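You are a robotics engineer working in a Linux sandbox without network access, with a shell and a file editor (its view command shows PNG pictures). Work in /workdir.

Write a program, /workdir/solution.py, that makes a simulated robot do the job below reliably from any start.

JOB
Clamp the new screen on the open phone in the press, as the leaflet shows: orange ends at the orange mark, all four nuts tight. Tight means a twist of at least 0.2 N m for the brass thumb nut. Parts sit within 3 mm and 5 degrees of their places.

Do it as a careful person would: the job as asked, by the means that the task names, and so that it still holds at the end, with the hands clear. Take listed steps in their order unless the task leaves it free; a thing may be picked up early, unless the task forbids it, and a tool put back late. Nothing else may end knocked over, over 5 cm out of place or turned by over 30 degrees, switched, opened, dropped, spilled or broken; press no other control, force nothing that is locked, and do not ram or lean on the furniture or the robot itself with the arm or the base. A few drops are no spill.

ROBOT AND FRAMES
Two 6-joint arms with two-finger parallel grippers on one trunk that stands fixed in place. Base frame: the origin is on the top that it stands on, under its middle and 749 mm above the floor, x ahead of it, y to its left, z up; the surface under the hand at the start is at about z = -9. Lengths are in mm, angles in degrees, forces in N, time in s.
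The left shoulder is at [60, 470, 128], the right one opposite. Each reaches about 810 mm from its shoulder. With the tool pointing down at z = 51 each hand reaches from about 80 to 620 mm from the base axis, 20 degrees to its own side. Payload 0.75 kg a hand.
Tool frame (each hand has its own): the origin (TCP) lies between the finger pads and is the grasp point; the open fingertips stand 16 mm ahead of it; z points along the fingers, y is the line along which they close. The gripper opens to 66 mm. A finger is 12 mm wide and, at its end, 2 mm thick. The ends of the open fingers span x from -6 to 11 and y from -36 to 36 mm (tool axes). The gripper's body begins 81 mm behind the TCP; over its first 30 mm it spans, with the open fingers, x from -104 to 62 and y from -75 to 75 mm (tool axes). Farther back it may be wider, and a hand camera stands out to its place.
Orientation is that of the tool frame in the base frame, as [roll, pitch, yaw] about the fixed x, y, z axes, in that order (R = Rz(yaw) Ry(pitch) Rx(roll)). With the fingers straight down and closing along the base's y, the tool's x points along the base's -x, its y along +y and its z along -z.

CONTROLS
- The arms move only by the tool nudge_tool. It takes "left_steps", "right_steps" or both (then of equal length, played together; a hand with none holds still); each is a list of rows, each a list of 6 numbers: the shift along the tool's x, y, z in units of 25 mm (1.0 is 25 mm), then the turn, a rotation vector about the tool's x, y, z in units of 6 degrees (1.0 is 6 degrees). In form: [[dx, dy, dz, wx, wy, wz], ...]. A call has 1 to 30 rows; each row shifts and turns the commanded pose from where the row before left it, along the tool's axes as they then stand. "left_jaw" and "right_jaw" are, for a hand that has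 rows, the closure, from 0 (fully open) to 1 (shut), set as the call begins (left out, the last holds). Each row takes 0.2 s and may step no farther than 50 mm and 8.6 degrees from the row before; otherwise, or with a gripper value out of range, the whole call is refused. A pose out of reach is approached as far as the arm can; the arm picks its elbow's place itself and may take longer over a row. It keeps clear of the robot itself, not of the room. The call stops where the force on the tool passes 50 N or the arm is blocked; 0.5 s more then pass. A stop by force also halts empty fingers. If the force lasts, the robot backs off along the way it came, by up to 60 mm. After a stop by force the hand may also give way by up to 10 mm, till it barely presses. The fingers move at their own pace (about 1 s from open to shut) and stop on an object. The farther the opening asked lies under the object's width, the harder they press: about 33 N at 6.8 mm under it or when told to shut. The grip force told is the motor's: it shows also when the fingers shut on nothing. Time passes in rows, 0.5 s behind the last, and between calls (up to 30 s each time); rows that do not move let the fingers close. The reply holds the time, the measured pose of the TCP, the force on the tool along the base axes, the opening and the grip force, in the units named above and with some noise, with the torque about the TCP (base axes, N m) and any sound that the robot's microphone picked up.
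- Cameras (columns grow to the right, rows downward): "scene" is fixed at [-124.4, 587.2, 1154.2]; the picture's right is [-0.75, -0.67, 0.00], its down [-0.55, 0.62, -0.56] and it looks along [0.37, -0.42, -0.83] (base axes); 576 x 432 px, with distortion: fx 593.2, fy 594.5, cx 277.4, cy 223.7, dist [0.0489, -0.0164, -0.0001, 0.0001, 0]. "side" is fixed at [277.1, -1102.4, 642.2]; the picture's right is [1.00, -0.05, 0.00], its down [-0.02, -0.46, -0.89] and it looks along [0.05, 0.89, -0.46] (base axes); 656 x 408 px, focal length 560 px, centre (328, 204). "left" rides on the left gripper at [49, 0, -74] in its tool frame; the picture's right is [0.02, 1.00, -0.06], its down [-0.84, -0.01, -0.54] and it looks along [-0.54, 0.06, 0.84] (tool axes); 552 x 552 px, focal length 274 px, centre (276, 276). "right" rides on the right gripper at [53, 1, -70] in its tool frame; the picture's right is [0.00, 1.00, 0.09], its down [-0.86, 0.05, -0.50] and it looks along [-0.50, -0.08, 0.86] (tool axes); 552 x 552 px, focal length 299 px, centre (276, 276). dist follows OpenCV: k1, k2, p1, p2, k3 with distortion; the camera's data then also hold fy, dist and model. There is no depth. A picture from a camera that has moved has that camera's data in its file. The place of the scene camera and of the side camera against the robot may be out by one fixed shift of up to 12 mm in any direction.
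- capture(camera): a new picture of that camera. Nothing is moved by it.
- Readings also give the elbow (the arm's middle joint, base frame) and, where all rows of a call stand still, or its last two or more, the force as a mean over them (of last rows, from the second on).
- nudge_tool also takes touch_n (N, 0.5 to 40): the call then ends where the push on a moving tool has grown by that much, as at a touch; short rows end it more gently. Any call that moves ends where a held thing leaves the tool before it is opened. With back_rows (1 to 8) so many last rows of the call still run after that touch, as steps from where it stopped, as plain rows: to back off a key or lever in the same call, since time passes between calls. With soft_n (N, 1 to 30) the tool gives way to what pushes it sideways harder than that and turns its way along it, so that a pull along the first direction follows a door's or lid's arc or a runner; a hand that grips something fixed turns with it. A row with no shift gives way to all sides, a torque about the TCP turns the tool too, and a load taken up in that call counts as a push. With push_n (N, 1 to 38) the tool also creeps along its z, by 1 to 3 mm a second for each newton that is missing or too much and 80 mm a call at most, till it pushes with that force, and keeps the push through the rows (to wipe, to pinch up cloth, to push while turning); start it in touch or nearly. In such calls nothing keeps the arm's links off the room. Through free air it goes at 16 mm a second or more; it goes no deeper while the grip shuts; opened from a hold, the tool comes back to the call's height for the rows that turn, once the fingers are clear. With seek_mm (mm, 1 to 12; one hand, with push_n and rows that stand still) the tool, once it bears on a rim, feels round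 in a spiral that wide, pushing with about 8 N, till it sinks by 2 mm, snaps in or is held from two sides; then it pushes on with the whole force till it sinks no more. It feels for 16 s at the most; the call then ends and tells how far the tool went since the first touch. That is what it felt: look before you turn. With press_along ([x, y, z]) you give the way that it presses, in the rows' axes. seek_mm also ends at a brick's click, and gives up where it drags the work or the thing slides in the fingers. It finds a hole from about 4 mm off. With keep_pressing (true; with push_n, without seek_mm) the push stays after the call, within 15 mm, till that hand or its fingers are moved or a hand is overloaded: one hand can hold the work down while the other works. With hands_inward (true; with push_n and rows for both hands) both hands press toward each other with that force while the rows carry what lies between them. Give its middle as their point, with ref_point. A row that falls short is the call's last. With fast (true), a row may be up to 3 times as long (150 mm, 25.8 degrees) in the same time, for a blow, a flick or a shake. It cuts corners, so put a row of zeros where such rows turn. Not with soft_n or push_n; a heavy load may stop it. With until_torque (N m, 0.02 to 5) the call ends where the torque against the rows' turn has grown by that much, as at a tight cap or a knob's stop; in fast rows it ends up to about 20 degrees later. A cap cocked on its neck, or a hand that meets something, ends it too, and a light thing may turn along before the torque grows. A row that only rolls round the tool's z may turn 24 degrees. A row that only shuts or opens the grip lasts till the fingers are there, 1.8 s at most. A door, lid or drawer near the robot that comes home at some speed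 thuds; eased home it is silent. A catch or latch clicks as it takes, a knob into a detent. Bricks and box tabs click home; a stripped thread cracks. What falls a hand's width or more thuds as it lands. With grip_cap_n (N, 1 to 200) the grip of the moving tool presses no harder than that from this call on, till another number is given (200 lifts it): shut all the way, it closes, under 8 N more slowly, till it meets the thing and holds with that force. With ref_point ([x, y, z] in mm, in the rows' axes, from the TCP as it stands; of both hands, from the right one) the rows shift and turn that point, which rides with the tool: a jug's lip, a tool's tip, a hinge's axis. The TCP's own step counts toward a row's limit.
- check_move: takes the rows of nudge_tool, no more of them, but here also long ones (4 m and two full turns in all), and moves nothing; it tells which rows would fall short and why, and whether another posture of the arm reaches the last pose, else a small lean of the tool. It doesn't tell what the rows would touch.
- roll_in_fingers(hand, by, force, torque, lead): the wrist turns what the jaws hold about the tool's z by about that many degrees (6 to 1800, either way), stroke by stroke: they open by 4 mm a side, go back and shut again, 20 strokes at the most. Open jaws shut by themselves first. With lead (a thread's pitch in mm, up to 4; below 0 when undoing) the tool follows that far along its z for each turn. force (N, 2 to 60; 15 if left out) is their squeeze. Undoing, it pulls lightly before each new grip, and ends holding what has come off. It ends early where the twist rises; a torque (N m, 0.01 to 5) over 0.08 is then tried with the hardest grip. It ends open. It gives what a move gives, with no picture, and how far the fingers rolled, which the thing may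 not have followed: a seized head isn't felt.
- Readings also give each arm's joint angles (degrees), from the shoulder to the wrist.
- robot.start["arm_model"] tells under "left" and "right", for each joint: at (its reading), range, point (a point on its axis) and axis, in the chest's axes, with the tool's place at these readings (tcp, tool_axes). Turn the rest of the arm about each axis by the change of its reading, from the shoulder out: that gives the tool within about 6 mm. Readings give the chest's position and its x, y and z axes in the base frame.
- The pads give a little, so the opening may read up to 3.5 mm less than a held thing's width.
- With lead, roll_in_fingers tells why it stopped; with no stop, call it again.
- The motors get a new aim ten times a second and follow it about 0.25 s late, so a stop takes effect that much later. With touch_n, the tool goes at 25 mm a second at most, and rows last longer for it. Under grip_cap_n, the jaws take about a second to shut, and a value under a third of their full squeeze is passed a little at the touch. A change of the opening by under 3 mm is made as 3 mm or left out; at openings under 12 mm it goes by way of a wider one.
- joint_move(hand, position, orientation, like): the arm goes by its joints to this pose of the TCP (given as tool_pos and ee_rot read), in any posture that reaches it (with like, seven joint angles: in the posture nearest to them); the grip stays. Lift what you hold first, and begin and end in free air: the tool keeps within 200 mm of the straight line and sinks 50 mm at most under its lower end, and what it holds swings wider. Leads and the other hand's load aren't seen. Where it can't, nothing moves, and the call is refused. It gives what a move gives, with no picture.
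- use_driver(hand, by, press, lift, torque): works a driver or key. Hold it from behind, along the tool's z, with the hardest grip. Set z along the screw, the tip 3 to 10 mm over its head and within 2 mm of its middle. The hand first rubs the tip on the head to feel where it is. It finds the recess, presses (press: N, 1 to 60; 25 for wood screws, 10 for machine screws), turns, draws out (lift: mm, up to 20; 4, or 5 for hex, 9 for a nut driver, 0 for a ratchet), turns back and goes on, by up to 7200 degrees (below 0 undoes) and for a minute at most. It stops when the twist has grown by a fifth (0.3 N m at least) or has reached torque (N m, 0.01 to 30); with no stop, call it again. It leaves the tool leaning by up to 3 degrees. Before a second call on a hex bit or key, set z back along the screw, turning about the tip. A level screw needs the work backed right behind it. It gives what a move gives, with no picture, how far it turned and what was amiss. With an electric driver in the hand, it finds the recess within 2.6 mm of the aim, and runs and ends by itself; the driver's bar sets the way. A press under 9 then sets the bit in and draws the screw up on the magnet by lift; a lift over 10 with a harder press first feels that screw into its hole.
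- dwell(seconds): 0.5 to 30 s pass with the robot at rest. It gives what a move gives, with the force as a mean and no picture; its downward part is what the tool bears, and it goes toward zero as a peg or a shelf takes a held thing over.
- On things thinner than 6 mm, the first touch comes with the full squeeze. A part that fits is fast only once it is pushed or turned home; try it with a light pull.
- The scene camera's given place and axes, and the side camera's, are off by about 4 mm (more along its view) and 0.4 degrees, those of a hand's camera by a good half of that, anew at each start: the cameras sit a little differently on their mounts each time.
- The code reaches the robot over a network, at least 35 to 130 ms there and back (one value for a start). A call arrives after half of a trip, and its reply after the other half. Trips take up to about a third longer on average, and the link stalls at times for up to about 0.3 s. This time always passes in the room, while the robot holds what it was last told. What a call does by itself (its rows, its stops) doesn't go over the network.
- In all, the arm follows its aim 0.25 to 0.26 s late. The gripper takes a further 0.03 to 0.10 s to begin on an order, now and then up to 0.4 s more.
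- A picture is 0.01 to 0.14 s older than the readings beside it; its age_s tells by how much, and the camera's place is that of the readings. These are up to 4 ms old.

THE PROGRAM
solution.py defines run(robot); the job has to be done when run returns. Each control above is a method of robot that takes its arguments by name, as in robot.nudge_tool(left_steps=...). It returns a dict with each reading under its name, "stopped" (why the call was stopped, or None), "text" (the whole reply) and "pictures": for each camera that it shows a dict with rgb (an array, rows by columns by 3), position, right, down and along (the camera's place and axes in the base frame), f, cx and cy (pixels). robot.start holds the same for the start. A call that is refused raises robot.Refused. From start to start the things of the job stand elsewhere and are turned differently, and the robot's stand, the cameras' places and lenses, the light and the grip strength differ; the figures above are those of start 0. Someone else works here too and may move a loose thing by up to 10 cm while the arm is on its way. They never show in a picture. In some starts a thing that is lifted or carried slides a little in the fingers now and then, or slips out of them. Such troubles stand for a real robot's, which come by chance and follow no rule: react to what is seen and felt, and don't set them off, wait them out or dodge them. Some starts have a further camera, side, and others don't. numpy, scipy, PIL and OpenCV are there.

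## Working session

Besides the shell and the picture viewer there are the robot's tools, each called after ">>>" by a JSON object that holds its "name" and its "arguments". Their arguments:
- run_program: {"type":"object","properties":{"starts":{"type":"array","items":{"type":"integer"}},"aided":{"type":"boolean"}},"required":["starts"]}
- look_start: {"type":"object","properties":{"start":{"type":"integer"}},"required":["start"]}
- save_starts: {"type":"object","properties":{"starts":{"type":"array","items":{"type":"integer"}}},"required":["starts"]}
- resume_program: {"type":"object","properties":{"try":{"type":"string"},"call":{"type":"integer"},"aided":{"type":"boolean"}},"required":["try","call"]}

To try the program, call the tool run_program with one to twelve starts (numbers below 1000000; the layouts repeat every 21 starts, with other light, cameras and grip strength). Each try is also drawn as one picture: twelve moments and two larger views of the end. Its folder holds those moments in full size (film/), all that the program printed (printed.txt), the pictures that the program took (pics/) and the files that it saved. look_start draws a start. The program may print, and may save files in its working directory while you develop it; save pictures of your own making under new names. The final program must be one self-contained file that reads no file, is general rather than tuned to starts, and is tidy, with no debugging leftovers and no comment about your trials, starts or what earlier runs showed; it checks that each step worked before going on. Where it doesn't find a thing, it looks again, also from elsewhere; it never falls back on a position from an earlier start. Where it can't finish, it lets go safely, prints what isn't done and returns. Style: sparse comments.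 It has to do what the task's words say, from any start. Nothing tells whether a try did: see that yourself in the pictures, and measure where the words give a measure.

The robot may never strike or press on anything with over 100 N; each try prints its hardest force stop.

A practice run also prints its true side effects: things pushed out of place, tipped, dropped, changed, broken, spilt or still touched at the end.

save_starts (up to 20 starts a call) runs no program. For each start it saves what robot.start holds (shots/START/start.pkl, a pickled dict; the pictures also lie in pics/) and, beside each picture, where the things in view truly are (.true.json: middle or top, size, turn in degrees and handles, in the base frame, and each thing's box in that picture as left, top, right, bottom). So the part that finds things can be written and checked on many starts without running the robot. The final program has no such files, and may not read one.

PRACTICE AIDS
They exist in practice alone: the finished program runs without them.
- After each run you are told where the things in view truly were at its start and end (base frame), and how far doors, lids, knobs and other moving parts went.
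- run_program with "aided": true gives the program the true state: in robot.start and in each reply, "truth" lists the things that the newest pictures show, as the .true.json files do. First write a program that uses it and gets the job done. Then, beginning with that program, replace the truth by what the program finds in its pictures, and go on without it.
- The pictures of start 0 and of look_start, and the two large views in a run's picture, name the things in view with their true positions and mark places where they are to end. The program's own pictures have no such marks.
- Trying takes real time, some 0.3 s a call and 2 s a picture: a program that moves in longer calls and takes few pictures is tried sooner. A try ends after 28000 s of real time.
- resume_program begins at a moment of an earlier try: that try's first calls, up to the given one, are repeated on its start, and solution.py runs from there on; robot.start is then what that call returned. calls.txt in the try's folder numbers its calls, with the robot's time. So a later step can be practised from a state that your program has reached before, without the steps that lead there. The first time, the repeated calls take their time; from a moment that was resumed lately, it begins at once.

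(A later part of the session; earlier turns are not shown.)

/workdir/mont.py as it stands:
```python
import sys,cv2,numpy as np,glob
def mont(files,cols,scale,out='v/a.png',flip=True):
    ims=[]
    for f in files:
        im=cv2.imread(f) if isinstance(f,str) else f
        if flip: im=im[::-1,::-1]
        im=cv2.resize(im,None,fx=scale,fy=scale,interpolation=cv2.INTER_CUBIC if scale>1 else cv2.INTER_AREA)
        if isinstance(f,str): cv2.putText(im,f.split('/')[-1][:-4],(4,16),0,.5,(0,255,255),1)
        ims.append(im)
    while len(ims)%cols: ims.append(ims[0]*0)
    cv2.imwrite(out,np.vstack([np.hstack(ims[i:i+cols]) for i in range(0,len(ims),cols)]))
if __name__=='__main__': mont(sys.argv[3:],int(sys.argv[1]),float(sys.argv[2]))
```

```bash
cd /workdir && cat src/i_job.py; cat hooks.py
```

```text
# ---------------------------------------------------------------- the job

SURVEY = {  # x, y, z, yaw, pitch
    "right": [(200, -200, 240, 0, 0), (270, -260, 240, -85, 0), (330, -250, 240, 0, 0), (410, -160, 230, 0, 15),
              (380, -20, 230, 10, 10), (270, -60, 220, 60, 5)],
    "left": [(420, 330, 230, 0, 20), (350, 400, 240, 0, 0), (260, 380, 240, -45, -10), (110, 250, 240, -90, -10),
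             (150, 180, 240, -70, 5), (240, 220, 240, 0, 0), (380, 150, 230, 0, 10), (280, 100, 220, -60, 5)]}
BASE_VIEWS = [(0, 0, 230), (0, 25, 200), (80, 12, 210), (-80, 12, 210), (-150, 25, 200)]  # turn, lean, distance
SQUEEZE = 20


class Lost(Trouble):
    """A part is not where it was."""


class Moved(Trouble):
    """A part was seen in a new place."""


class Job:
    def __init__(self, robot):
        self.arms = [Arm(robot, "right"), Arm(robot, "left")]
        self.world = World(self.arms)
        self.arm = self.spot = self.held = self.load = None
        self.parts, self.rest = [], []

    @property
    def scale(self):
        return self.world.scale

    @property
    def base(self):
        return self.world.pose(self.spot)

    def seat_pose(self, kind, index):
        seat = SEATS[kind][index]
        return self.base @ pose(seat[:3, 3] * self.scale, seat[:3, :3])

    def of_kind(self, kind):
        return [part for part in self.parts if part.kind is kind]

    def things(self):
        return [Part(PRESS, self.base)] + self.parts

    def in_the_way(self, T, skip=None):
        """The parts that may hide something at T."""
        return [(part.kind.shape, self.arm.tool() @ self.held if part is self.load else part.T) for part in self.parts
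                if part is not skip and (part is self.load or norm((part.T - T)[:2, 3]) < 110)]

    # ---- moving about

    def floor(self, p, hang=17.0):
        """The lowest safe height of the tool over a point."""
        gap = footprint_gap(PRESS, self.base, self.scale, p) if self.spot else 0
        return self.world.table + hang + np.interp(gap, [85, 130], [88, 48]) * self.scale

    def park(self, arm):
        arm.travel(tool_down([300, -470 * arm.sign, 230], 0), self.floor, 40)

    def use(self, arm):
        if arm is not self.arm:
            self.park(self.arms[1 - self.arms.index(arm)])
            self.arm = arm

    def view_of(self, point, turn, lean, distance):
        """A picture of a point from a side and distance; None if the arm cannot take it."""
        arm = self.arm
        out = unit((point - arm.chain.shoulder) * [1, 1, 0])
        upright = tool_down(point, np.degrees(np.arctan2(out[1], out[0])) + turn)[:3, :3]
        for extra in range(0, 40, 4):
            R = rot(np.cross(out, Z) * (lean + extra)) @ upright
            T = pose(point - R @ (arm.mount[:3, 3] + np.array([-0.33, 0, 0.94]) * distance), R)
            T[0, 3] = min(T[0, 3], FRONT)
            if arm.margin(T) > 3:
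                try:
                    arm.travel(T, self.floor, 40)
                except Trouble:
                    break
                return arm.look()
        return None

    # ---- seeing what is where

    def look_around(self):
        views = []
        for arm in sorted(self.arms, key=lambda arm: arm is not self.arm):
            self.use(arm)
            arm.jaws(OPEN)
            for x, y, z, yaw, pitch in SURVEY[arm.side]:
                shift = np.random.uniform(-1, 1, 2) * 20 * bool(self.parts)
                try:
                    arm.travel(tool_down([x, y, z + shift[0]], yaw + shift[1], pitch), self.floor, 40)
                except Trouble:
                    continue
                views.append(arm.look())
        return views

    def find_base(self, views):
        fits = [fit for view in views for fit in scan(view, PRESS, self.world.table, self.scale, 5)]
        if not fits:
            raise Trouble("the press base was not found")
        T = max(fits, key=lambda fit: fit.score * fit.count).T
        self.spot = Spot(*T[:2, 3], 0, yaw_of(T))

    def calibrate(self):
        """Look at the base from several sides with each arm, to learn where the hands truly are."""
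        for arm in sorted(self.arms, key=lambda arm: arm is not self.arm):
            self.use(arm)
            for attempt in range(3):
                seen = []
                for turn, lean, distance in BASE_VIEWS:
                    view = self.view_of(self.base[:3, 3] + 15 * Z, turn + 20 * attempt, lean, distance)
                    fit = examine(view, PRESS, self.base, self.scale, 30, 9, loose=4) if view else Fit(None)
                    dbg('calib', arm.side, round(fit.score, 2))
                    if fit.score > 0.42:
                        seen.append(Sighting(self.spot, view, view.fit(PRESS.shape, fit.T, self.scale, [5, 5, 8, 4, 4, 4], 2)))
                        self.world.sightings.append(seen[-1])
                        self.world.solve()
                    elif view and scan(view, PRESS, self.world.table, self.scale, 5):
                        self.find_base([view])
                dbg('misfit', np.array([s.misfit for s in seen]), self.world.table, self.scale)
                if sum(sighting.misfit < 25 and sighting.spot is self.spot for sighting in seen) >= 4:
                    break
                self.world.sightings = [sighting for sighting in self.world.sightings if sighting not in seen]
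                self.spot = Spot(*self.spot.value)
            else:
                raise Trouble(f"the {arm.side} camera gives no steady view of the base")

    def take_stock(self, views):
        """Find all the parts that are not yet in the press."""
        for view in views:
            view.T = view.arm.camera(view.q)
        self.parts = [part for part in self.parts if part.seat is not None]
        for kind, seats in SEATS.items():
            if len(self.of_kind(kind)) == len(seats):
                continue
            z, guesses = self.world.table + kind.lift * self.scale, []
            for fit in sorted((fit for view in views for fit in scan(view, kind, z, self.scale)), key=lambda fit: -fit.score * fit.count):
                T = pose([*fit.T[:2, 3], z], yaw=yaw_of(fit.T))
                if all(norm((T - other)[:2, 3]) > 7 or abs(wrap(yaw_of(inv(T) @ other), kind.period)) > 20 for other in guesses):
                    guesses.append(T)
            rated = sorted(((support(views, kind, T, self.scale), T) for T in guesses), key=lambda item: -item[0])
            dbg('stock', kind.name, *[f'{a:.2f}@{T[0, 3]:.0f},{T[1, 3]:.0f},{yaw_of(T):.0f}' for a, T in rated[:8]])
            for rating, T in rated:
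                apart = all(footprint_gap(thing.kind, thing.T, self.scale, T[:3, 3]) > min(kind.size[:2]) / 2 - 6 for thing in self.things())
                if rating > 0.4 and apart and -345 < T[1, 3] < 510 and len(self.of_kind(kind)) < len(seats):
                    self.parts.append(Part(kind, T))
        self.rest = self.rest or [part.T[:3, 3] for part in self.parts if part.kind.lift]

    def locate(self, part):
        """Bring a part's pose up to date from a new picture."""
        view, kind = self.arm.look(), part.kind
        best = examine(view, kind, part.T, self.scale, 7, 6, self.in_the_way(part.T, part), 0.5 + 0.05 * kind.lift)
        first = best.score
        if best.score < 0.6:
            taken = [other for other in self.things() if other is not part]
            for fit in scan(view, kind, part.T[2, 3], self.scale, 0.5):
                if (fit.score > best.score + 0.05 and norm((fit.T - part.T)[:2, 3]) < 130
                        and all(footprint_gap(other.kind, other.T, self.scale, fit.T[:3, 3]) > 0 for other in taken)):
                    best = fit
        change = untwist(inv(part.T) @ best.T)
        dbg('locate', kind.name, round(first, 2), round(best.score, 2), round(best.count), change)
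        if best.score < 0.35:
            raise Lost(f"the {kind.name} is not where it was")
        turn = 0 if kind is NUT else wrap(yaw_of(best.T) - yaw_of(part.T), kind.period)
        part.T = pose(best.T[:3, 3], yaw=yaw_of(part.T) + turn)
        if norm(change[:2]) > 14 or abs(turn) > 10:
            raise Moved(f"the {kind.name} has been moved")

    def track_base(self, view, anew=True):
        """Measure the loose base again, as this arm sees it from here."""
        others = self.in_the_way(self.base)
        fit = examine(view, PRESS, self.base, self.scale, 3, 0, others)
        if fit.score < 0.5:
            fit = max(fit, examine(view, PRESS, self.base, self.scale, 18, 12, others), key=lambda fit: fit.score)
        change = untwist(inv(self.base) @ fit.T)
        dbg('base', round(fit.score, 2), round(fit.count), change)
        if fit.score < 0.33:
            raise Lost("the press base is not where it was")
        before = self.base
        if anew or norm(change[:2]) > 1.5 or abs(change[5]) > 0.7:
            self.spot = Spot(*fit.T[:2, 3], 0, yaw_of(fit.T))
        self.world.sightings.append(Sighting(self.spot, view, fit))
        self.world.solve(3)
        view.T = self.arm.camera()
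        for part in self.parts:
            if part.seat is not None:
                part.T = self.base @ inv(before) @ part.T

    def track_load(self, view):
        """Measure how the part sits in the fingers."""
        kind, tool = self.load.kind, self.arm.tool()
        pivot, expected = tool @ pose([2, 0, 10.5]), tool @ self.held
        others = [(PRESS.shape, self.base)] + self.in_the_way(expected, self.load)
        fit = view.fit(kind.shape, expected, self.scale, [2, 1.5, 1, 1, 1.5, 0.1 if kind is NUT else 1.5], 6, others, pivot=pivot)
        first = fit.score
        if fit.score < 0.5:
            for swing in (0, 6, -6, 14, -14):
                swung = pivot @ twist([0, 0, 0, 0, swing, 0]) @ inv(pivot) @ expected
                for start in view.search(kind.shape, swung, self.scale, 10, step=1, others=others, count=2):
                    other = view.fit(kind.shape, start, self.scale, [4, 2, 4, 2, 6, 0.1 if kind is NUT else 2], 6, others, pivot=pivot)
                    if other.score > fit.score + 0.05:
                        fit = other
        dbg('load', round(first, 2), round(fit.score, 2), round(fit.count), untwist(inv(pivot) @ fit.T @ inv(expected) @ pivot), self.arm.width)
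        if fit.score < 0.25:
            raise Trouble(f"the {kind.name} cannot be made out in the hand")
        self.held = inv(tool) @ fit.T

    def track(self, anew=False):
        view = self.arm.look()
        self.track_base(view, anew)
        self.track_load(view)

    # ---- taking and placing

    def pick(self, part, way):
        arm = way.arm
        self.use(arm)
        arm.jaws(OPEN, rows=1)
        clear = (part.kind.size[2] - part.kind.tips[2]) * self.scale + 4

        def above(height):
            return arm.within_reach(part.T @ way.grip @ pose(-Z * height))

        arm.travel(above(105), self.floor, 30)
        self.locate(part)
        arm.glide(above(clear + 30), 20)
        self.locate(part)
        arm.jaws(opening_for(way.width), rows=1)
        for _ in range(3):
            aimed = above(clear)
            arm.glide(aimed)
            arm.settle(aimed, 0.7, 2)
            self.locate(part)
            if norm((above(clear) - arm.tool())[:2, 3]) < 1.6:
                break
        arm.glide(above(0), 5)
        arm.settle(above(0), 0.9, 4)
        dbg('at grasp', untwist(inv(above(0)) @ arm.tool()), arm.reply[arm.side + '_wrist_force'])
        arm.jaws(0, SQUEEZE, 7)
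        dbg('width', arm.width, round(way.width, 1))
        if not way.width - 5.5 < arm.width < way.width + 2.5:
            raise Trouble(f"the grip missed the {part.kind.name}")
        self.load, self.held = part, inv(arm.tool()) @ part.T
        part.seat = None
        arm.glide(arm.within_reach(raised(arm.tool(), max(50, self.carry_floor(part.T[:3, 3]) - arm.tool()[2, 3]))), 10)
        self.track_load(arm.look())

    def carry_floor(self, p):
        return self.floor(p, max(17, self.held[2, 3]))

    def bring(self, goal, step=12.0, **options):
        self.arm.glide(self.arm.within_reach(goal @ inv(self.held)), step, **options)

    def carry_over(self, goal, height):
        self.arm.travel(self.arm.within_reach(raised(goal, height) @ inv(self.held)), self.carry_floor, 20)

    def miss(self, goal):
        return untwist(inv(goal) @ self.arm.tool() @ self.held)

    def let_go(self):
        arm = self.arm
        if self.load:
            self.load.T = arm.tool() @ self.held
        self.load = None
        arm.jaws(arm.width + 8)
        self.withdraw()

    def withdraw(self):
        here = self.arm.tool()
        height = max(20, self.floor(here[:3, 3]) - here[2, 3])
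        self.arm.glide(self.arm.within_reach(here @ pose(-Z * height)), 10)

    def set_down(self, goal):
        self.carry_over(goal, 50)
        self.track_load(self.arm.look())
        self.bring(raised(goal, 5))
        self.bring(raised(goal, -1), 3, learn=False)
        self.let_go()

    def wiggle(self, goal, radius):
        """Circle the held part round a pose while it bears down."""
        arm, path = self.arm, []
        for k in range(17):
            swing = pose(rot(Z * 45 * k) @ X * radius * (k < 16), yaw=0.5 * radius * np.sin(k * np.pi / 8))
            path.append(arm.nearby(arm.within_reach(goal @ swing @ inv(self.held)), arm.q))
        arm.follow(path, learn=False)

    def line_up(self, goal, height):
        """Hold the part a little above its seat, true to the base as last seen."""
        self.bring(raised(goal(), height + 1), 8)
        self.track()
        self.arm.settle(self.arm.within_reach(raised(goal(), height) @ inv(self.held)), 0.35, 6)
        dbg('lined up', self.miss(goal()))

    def insert(self, part, index, way):
        kind, guide = part.kind, part.kind.guide * self.scale
        turn = pose(yaw=kind.period * round(yaw_of(inv(self.seat_pose(kind, index)) @ way.goal) / kind.period))

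        def goal():
            return self.seat_pose(kind, index) @ turn

        def seated(height):
            miss = self.miss(goal())
            return miss[2] < height + 2 and norm(miss[3:5]) < 2.5

        self.carry_over(goal(), self.world.table + HOVER * self.scale - goal()[2, 3])
        self.track(True)
        bottom = 1.5 if kind is SCREEN else 0.0
        for attempt in range(4):
            self.line_up(goal, guide + 3)
            for height in sorted({max(bottom, guide - 7), bottom}, reverse=True):
                self.bring(raised(goal(), height - 1), 2.5, learn=False)
                dbg('down', height, self.miss(goal()), self.arm.reply[self.arm.side + '_wrist_force'])
                self.track()
                if not seated(height):
                    self.wiggle(raised(goal(), height - 1), 1.2 + 0.5 * attempt)
                    self.track()
                    dbg('wiggled', self.miss(goal()))
                if not seated(height):
                    break
            else:
                dbg('release', self.miss(goal()))
                self.let_go()
                return self.confirm(part, index, goal)
        raise Trouble(f"the {kind.name} does not go into its seat")

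    def confirm(self, part, index, goal):
        self.arm.jaws(OPEN, rows=3)
        view = self.arm.look()
        self.track_base(view, False)
        others = [(PRESS.shape, self.base)] + self.in_the_way(part.T, part)
        fit = examine(view, part.kind, goal(), self.scale, 3, 3, others, 0.4)
        miss = untwist(inv(goal()) @ fit.T)
        dbg('CONFIRM', part.kind.name, round(fit.score, 2), miss, true_miss(part.kind, index))
        part.T = pose(fit.T[:3, 3], yaw=yaw_of(fit.T))
        if fit.score < 0.3 or norm(miss[:3]) > 2.7 or norm(miss[3:]) > 3.5:
            raise Trouble(f"the {part.kind.name} does not sit right")
        part.T[2, 3], part.seat = goal()[2, 3], index

    # ---- nuts

    def screw_on(self, nut, index, way):
        arm = self.arm

        def goal():
            return pose(self.seat_pose(NUT, index)[:3, 3], way.goal[:3, :3])

        self.carry_over(goal(), 22)
        self.track(True)
        for attempt in range(4):
            self.line_up(goal, 2.5)
            self.bring(raised(goal(), -4.5), 1.5, learn=False)
            dbg('nut down', self.miss(goal()), true_miss(NUT, index))
            if self.miss(goal())[2] > -1.4:
                self.wiggle(raised(goal(), -4.5), 1.2 + 0.4 * attempt)
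                dbg('wiggled', self.miss(goal()), true_miss(NUT, index))
            if self.miss(goal())[2] < -1.4 + 0.4 * attempt:
                break
        else:
            raise Trouble("the nut does not go onto its stud")
        arm.roll(160 - arm.rolled(), 12)
        nut.T, self.load = raised(goal(), -3), None
        self.tighten(nut, index)

    def regrip(self, nut, index, depth, squeeze):
        """Let go, wind the wrist back, look where the stud is and take the nut again."""
        arm, width = self.arm, NUT.size[0] * self.scale
        arm.jaws(width + 12, rows=2)
        arm.roll(-160 - arm.rolled())
        nut.T = raised(self.seat_pose(NUT, index), -depth)
        T = tool_down(nut.T[:3, 3] + 16.5 * Z, yaw_of(arm.tool() @ pose(R=POINT_DOWN)))
        arm.settle(arm.within_reach(T @ pose(-2 * X * (squeeze > SQUEEZE))), 0.8, 2)
        arm.jaws(0, squeeze)
        dbg('regrip', arm.width, round(depth, 1), true_miss(NUT, index))
        if abs(arm.width - width + 1.5) > 3.5:
            raise Trouble("the nut is not on its stud")

    def twist_nut(self, nut, angle):
        """Turn about the stud and return the torque that meets the wrist."""
        arm = self.arm
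        self.heading -= angle
        steps = np.linspace(angle, 0, int(angle / 7) + 2)[1:]
        poses = [tool_down(nut.T[:3, 3] + 16.5 * Z, self.heading + step) @ pose(-2 * X) for step in steps]
        arm.follow([arm.nearby(arm.within_reach(T), arm.q) for T in poses], rest=3, learn=False)
        return arm.reply[arm.side + "_torque"][2]

    def tighten(self, nut, index):
        arm, turned = self.arm, 0.0
        for stroke in range(14):
            firm = stroke >= 3
            self.regrip(nut, index, min(3.5 + turned / 360, 8.5), 200 if firm else SQUEEZE)
            if not firm:
                arm.roll(320)
                turned += 320
                continue
            self.heading, log = yaw_of(arm.tool() @ pose(R=POINT_DOWN)), []
            while arm.rolled() < 105:
                turned += 20
                log.append(self.twist_nut(nut, 20))
                if log[-1] > 0.22:
                    torques = sorted(self.twist_nut(nut, 5) for _ in range(8))
                    dbg('tight?', turned, log, torques, arm.width, true_miss(NUT, index))
                    if torques[-2] > 0.3:
                        nut.seat = index
                        arm.jaws(arm.width + 12)
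                        return self.withdraw()
            dbg('stroke', log)
        raise Trouble("the nut does not get tight")

    # ---- the order of work

    def next_move(self, kind):
        """Match the loose parts of a kind to its free seats; the hardest pair goes first."""
        loose = [part for part in self.of_kind(kind) if part.seat is None]
        free = [i for i in range(len(SEATS[kind])) if all(part.seat != i for part in self.of_kind(kind))]
        if not loose:
            raise Lost(f"a {kind.name} was not found")
        planner = Planner(self.world, self.things())
        ways = {(part, i): planner.best_way(part, self.seat_pose(kind, i)) for part in loose for i in free}
        pairs = min((list(zip(loose, order)) for order in itertools.permutations(free)),
                    key=lambda pairs: sum(min(ways[pair].cost, 70) for pair in pairs))
        part, index = min(pairs, key=lambda pair: ways[pair].cost)
        way = ways[part, index]
        if way.cost > 45:
            stopover = planner.best_stopover(part, self.seat_pose(kind, index), self.rest)
            dbg('stopover', way.cost, stopover.cost)
            if stopover.cost + 25 < way.cost:
                return part, None, stopover
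        if way.arm is None:
            raise Trouble(f"the {kind.name} is out of reach")
        return part, index, way

    def move_one(self, kind):
        part, index, way = self.next_move(kind)
        dbg('=== MOVE', kind.name, part.T[:3, 3], index, way.arm.side, way.key[1:], round(way.cost, 1), SPY.t)
        try:
            self.pick(part, way)
            if index is None:
                self.set_down(way.goal)
            elif kind is NUT:
                self.screw_on(part, index, way)
            else:
                self.insert(part, index, way)
        except (Lost, Moved):
            raise
        except Trouble:
            part.failed.append(way.key)
            raise

    def back_off(self):
        """Get the hand empty and clear after something went wrong."""
        if self.load:
            self.arm.jaws(0, SQUEEZE, 7)
        if self.arm.width < 2:
            self.load = None
        if not self.load:
            return self.let_go()
        self.arm.glide(self.arm.within_reach(raised(self.arm.tool(), 45)))
        spots = Planner(self.world, self.things()).free_spots(self.load, self.rest)
        goals = [pose(spot, yaw=yaw_of(self.arm.tool() @ self.held) + turn) for spot in spots for turn in (0, 60, -60)]
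        self.set_down(max(goals, key=lambda goal: min(15, self.arm.margin(raised(goal, 50) @ inv(self.held)))))

    def install(self, kind):
        setbacks = 0
        while sum(part.seat is not None for part in self.of_kind(kind)) < len(SEATS[kind]):
            try:
                self.move_one(kind)
            except Trouble as trouble:
                dbg('TROUBLE', trouble)
                setbacks += 1
                self.back_off()
                if setbacks > 3 + len(SEATS[kind]):
                    raise
                if isinstance(trouble, Lost):
                    self.take_stock(self.look_around())

    def work(self):
        views = self.look_around()
        self.find_base(views)
        self.calibrate()
        self.take_stock(views)
        for kind in SEATS:
            self.install(kind)


def run(robot):
    job = Job(robot)
    try:
        job.work()
    except Trouble as trouble:
        print("Not done:", trouble)
    job.park(job.arm)

# ======== development hooks
import pickle, time, traceback
np.set_printoptions(precision=2, suppress=True, linewidth=200)
OUT=open('out.txt','w');CALLS=[]
def dbg(*a): print(f'[{len(CALLS)}]',*a,file=OUT,flush=True)
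class Spy:
    def __init__(s,r): s._r=r;s.start=r.start;s.Refused=r.Refused;s.truth=r.start.get('truth');s.t=0
    def __getattr__(s,name):
        f=getattr(s._r,name)
        def g(**kw):
            try: o=f(**kw)
            except s._r.Refused as e:
                CALLS.append((name,kw,str(e)));dbg('REFUSED',name,e);raise
            CALLS.append((name,kw,{k:({c:{a:b for a,b in p.items() if a!='rgb'} for c,p in v.items()} if k=='pictures' else v) for k,v in o.items()}))
            s.truth=o.get('truth',s.truth);s.t=o.get('time_s',s.t)
            extra=[l for l in o['text'].split('\n') if not l.startswith(('left_','right_','chest','time_s','taken','every row')) and 'joints allow' not in l]
            if extra or o['stopped']: dbg('  reply',name,o['stopped'],extra)
            return o
        return g
_run=run
def run(robot):
    global SPY
    SPY=Spy(robot);t=time.process_time()
    try: _run(SPY)
    except Exception: dbg(traceback.format_exc());print('CRASH')
    dbg('cpu',round(time.process_time()-t),'t',SPY.t)
    pickle.dump((robot.start,CALLS),open('calls.pkl','wb'));pickle.dump(MOVES,open('moves.pkl','wb'))
TN={PRESS:'press base',NEST:'blue end nest',BED:'red bed block',PHONE:'open phone body',SCREEN:'new screen',PAD:'green rubber pad',PLATE:'pressure plate',BAR:'black cross bar',NUT:'brass thumb nut'}
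def true_miss(kind,index):
    tr=SPY.truth or [];b=[t for t in tr if t['name']=='press base'];c=[t for t in tr if t['name']==TN[kind]]
    if not b or not c: return ''
    tp=lambda t:pose([*t['centre'][:2],t['foot_top_z'][0]],yaw=t['yaw']);S=SEATS[kind][index];s=b[0]['size'][0]/180
    G=tp(b[0])@pose(S[:3,3]*s,S[:3,:3]);t=min(c,key=lambda t:norm(tp(t)[:3,3]-G[:3,3]));d=untwist(inv(G)@tp(t))
    return f"TRUE {d[:3].round(1)} yaw {d[5]:.0f} tilt {t.get('tilt')} base {b[0]['centre'][:2]} {b[0]['yaw']}"
MOVES=[];_follow=Arm.follow
def follow(s,path,**kw):
    m=dict(side=s.side,start=s.q,aim0=s.aim,target=path[-1],prev=path[-2] if len(path)>1 else s.q,n=len(path),slack=s.slack.copy(),kw=kw,loads=s.loads(path[-1]),sag=s.sag(path[-1]))
    _follow(s,path,**kw);m.update(aim=s.aim,q=s.q,call=len(CALLS),err=(s.tool()-s.tool(path[-1]))[:3,3]);MOVES.append(m)
Arm.follow=follow
```

```bash
cd /workdir; cat dev.py; cat h1.py; cat lg.sh; cat pv.py; cat cl.py; ls runs | head -80
```

```text
import glob,pickle,sys,time,os
for f in sorted(glob.glob('/workdir/src/*.py')): exec(compile(open(f).read(),f,'exec'))
from mont import mont
np.set_printoptions(precision=2, suppress=True, linewidth=170)
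def overlay(v,items,k=2,crop=None):
    im=cv2.resize(v.rgb[...,::-1],None,fx=k,fy=k,interpolation=cv2.INTER_CUBIC)
    for shape,T,s,*o in items:
        _,uv,n,w=v.edges(shape,T,s,*o)
        for p in uv: cv2.circle(im,tuple(np.round(((p+.5)*k-.5)*16).astype(int)),14,(0,255,0) if shape is items[0][0] else (255,0,255),-1,cv2.LINE_AA,4)
    if crop is not None:
        c=np.clip(np.array(crop[0]).astype(int)-crop[1],0,552-2*crop[1])*k;im=im[c[1]:c[1]+2*crop[1]*k,c[0]:c[0]+2*crop[1]*k]
    return im
def rect(v,T,s,z,L,W,k):
    g=np.stack(np.meshgrid((np.arange(L*k)+.5)/k-L/2,W/2-(np.arange(W*k)+.5)/k),-1)
    p=np.concatenate([g,np.full(g.shape[:2]+(1,),z)],-1)*s
    im=sample(v.rgb[...,::-1].copy(),v.project(apply(T,p)))
    return im
def ticks(im,L,W,k):
    im=im.copy()
    for x in range(-100,101,10):
        u=int((x+L/2)*k);cv2.line(im,(u,0),(u,8),(0,255,255));cv2.putText(im,str(x),(u-10,20),0,.35,(0,255,255))
        w=int((W/2-x)*k);cv2.line(im,(0,w),(8,w),(0,255,255));cv2.putText(im,str(x),(10,w+4),0,.35,(0,255,255))
        for y in range(-100,101,10): cv2.circle(im,(u,int((W/2-y)*k)),1,(0,255,255),-1)
    return im
def tpose(t): return pose([*t['centre'][:2],t['foot_top_z'][0]],yaw=t['yaw'])
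class Rb: pass
def load(D):
    st,calls=pickle.load(open(D+'/calls.pkl','rb'));r=Rb();r.start=st
    files=[f for f in sorted(glob.glob(D+'/pics/*.png'),key=lambda f:int(os.path.basename(f).split('_')[0])) if not os.path.basename(f).startswith('000')]
    k=0
    for n,kw,o in calls:
        if n=='capture' and not isinstance(o,str):
            if k<len(files): o['file']=files[k]
            k+=1
    return r,calls
def picture(o):
    c=list(o['pictures'])[0];return dict(o['pictures'][c],rgb=cv2.imread(o['file'])[...,::-1])
def last(k=1): return sorted(glob.glob('/workdir/runs/*'),key=lambda f:int(os.path.basename(f).split('_')[0]))[-k]
def replay(D):
    """arms, list of (view, truth)"""
    r,calls=load(D);arms=[Arm(r,'left'),Arm(r,'right')];views=[]
    for n,kw,o in calls:
        if isinstance(o,str): continue
        if n=='capture':
            if kw['camera'] not in('left','right') or 'file' not in o: continue
            A=arms[kw['camera']=='right'];v=A.look({'pictures':{A.side:picture(o)}});v.truth=o.get('truth');v.file=o['file'];v.width=A.width;views.append(v)
        elif 'left_tool_pos' in o:
            for A in arms: A.read(o)
    return r,arms,views
LAY,SC=pickle.load(open('/workdir/layouts.pkl','rb'))
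DS=['runs/006_start3']+[f'runs/010_start{k}' for k in (1,4,5,7,8,10,13,15,16,18)]
def mkview(a):
    C=a['cam'];v=View(dict(rgb=cv2.imread(a['file'])[...,::-1],f=a['f'][0],cx=276,cy=276,position=C[:3,3],right=C[:3,0],down=C[:3,1],along=C[:3,2]));v.free=np.unpackbits(a['free']).reshape(552,552).astype(np.float32);return v
from dev import *
TN={PRESS:'press base',NEST:'blue end nest',BED:'red bed block',PHONE:'open phone body',SCREEN:'new screen',PAD:'green rubber pad',PLATE:'pressure plate',BAR:'black cross bar',NUT:'brass thumb nut'}
ims=[]
for D,i,kind in (('017_start18',1,PHONE),('017_start6',1,SCREEN),('017_start14',0,PLATE),('017_start8',1,PAD),('017_start4',0,PLATE),('017_start4',0,NEST),('017_start4',0,NUT),('017_start4',0,BAR)):
    s=pickle.load(open(f'runs/{D}/stock.pkl','rb'))[i];sc=s['scale']
    t=[t for a in s['views'] for t in a['truth'] if t['name']==TN[kind]][-1];T=tpose(t)
    vs=sorted([mkview(a) for a in s['views']],key=lambda v:-share_in_view(v,kind,T,sc)+norm(v.T[:3,3]-T[:3,3])/400)[:3]
    t0=time.time();f=hunt(vs,kind,pose([20,-15,0])@turned(T,12),sc,s['table'])
    print(D,kind.name,round(time.time()-t0,1),np.array([f.rating,f.score,f.worst]),apply(f.T,Z*kind.size[2]*sc/2),round(yaw_of(f.T)),round(tilt_of(f.T)),'true',t['centre'],t['yaw'],t['tilt'])
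    ims.append(overlay(vs[0],[(kind.shape,f.T,sc)],2,(vs[0].project(T[:3,3]),100)))
cv2.imwrite('v/a.png',np.vstack([np.hstack(ims[:4]),np.hstack(ims[4:])]))
lg () 
{ 
    awk -v a=$2 -v b=$3 '{n=substr($1,2)+0} n>=a&&n<=b' runs/$1/out.txt | cut -c1-170
}
# pv.py run cols scale call... : montage of the pictures taken at (or just before) my call numbers
from dev import *
D=glob.glob(f'runs/{sys.argv[1]}')[0];r,calls=load(D);fs=[]
for c in sys.argv[4:]:
    i=min(int(c),len(calls))-1
    while not(isinstance(calls[i][2],dict) and 'file' in calls[i][2]): i-=1
    fs.append(calls[i][2]['file'])
mont(fs,int(sys.argv[2]),float(sys.argv[3]))
# cl.py run from to [thing]
from dev import *
D=glob.glob(f'runs/{sys.argv[1]}')[0];r,calls=load(D)
for i in range(int(sys.argv[2])-1,min(len(calls),int(sys.argv[3]))):
    n,kw,o=calls[i]
    if isinstance(o,str): print(i+1,n,o);continue
    s=kw.get('hand') or kw.get('camera') or ('left' if 'left_steps' in kw else 'right')
    t=[(t['centre'],t['yaw'],t.get('tilt'),t['foot_top_z']) for t in o.get('truth',[]) if len(sys.argv)>4 and sys.argv[4] in t['name']]
    print(i+1,n[:5],s[0],len(kw.get(s+'_steps',[])),kw.get(s+'_jaw',''),*([o['time_s'],o[s+'_tool_pos'],o[s+'_wrist_force'],o[s+'_gripper_width'],o[s+'_grasp_force'],o[s+'_joint angles'][3]] if s+'_tool_pos' in o else []),t or '')
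003_start0
004_start0
005_start12
006_start3
007_start3
008_start3
009_start3
010_start1
010_start10
010_start13
010_start15
010_start16
010_start18
010_start4
010_start5
010_start7
010_start8
011_start1
011_start14
011_start8
012_start1
013_start1
013_start14
014_start1
014_start14
015_start1
015_start14
015_start8
016_start0
016_start7
017_start1
017_start10
017_start12
017_start13
017_start14
017_start18
017_start2
017_start3
017_start4
017_start5
017_start6
017_start8
```

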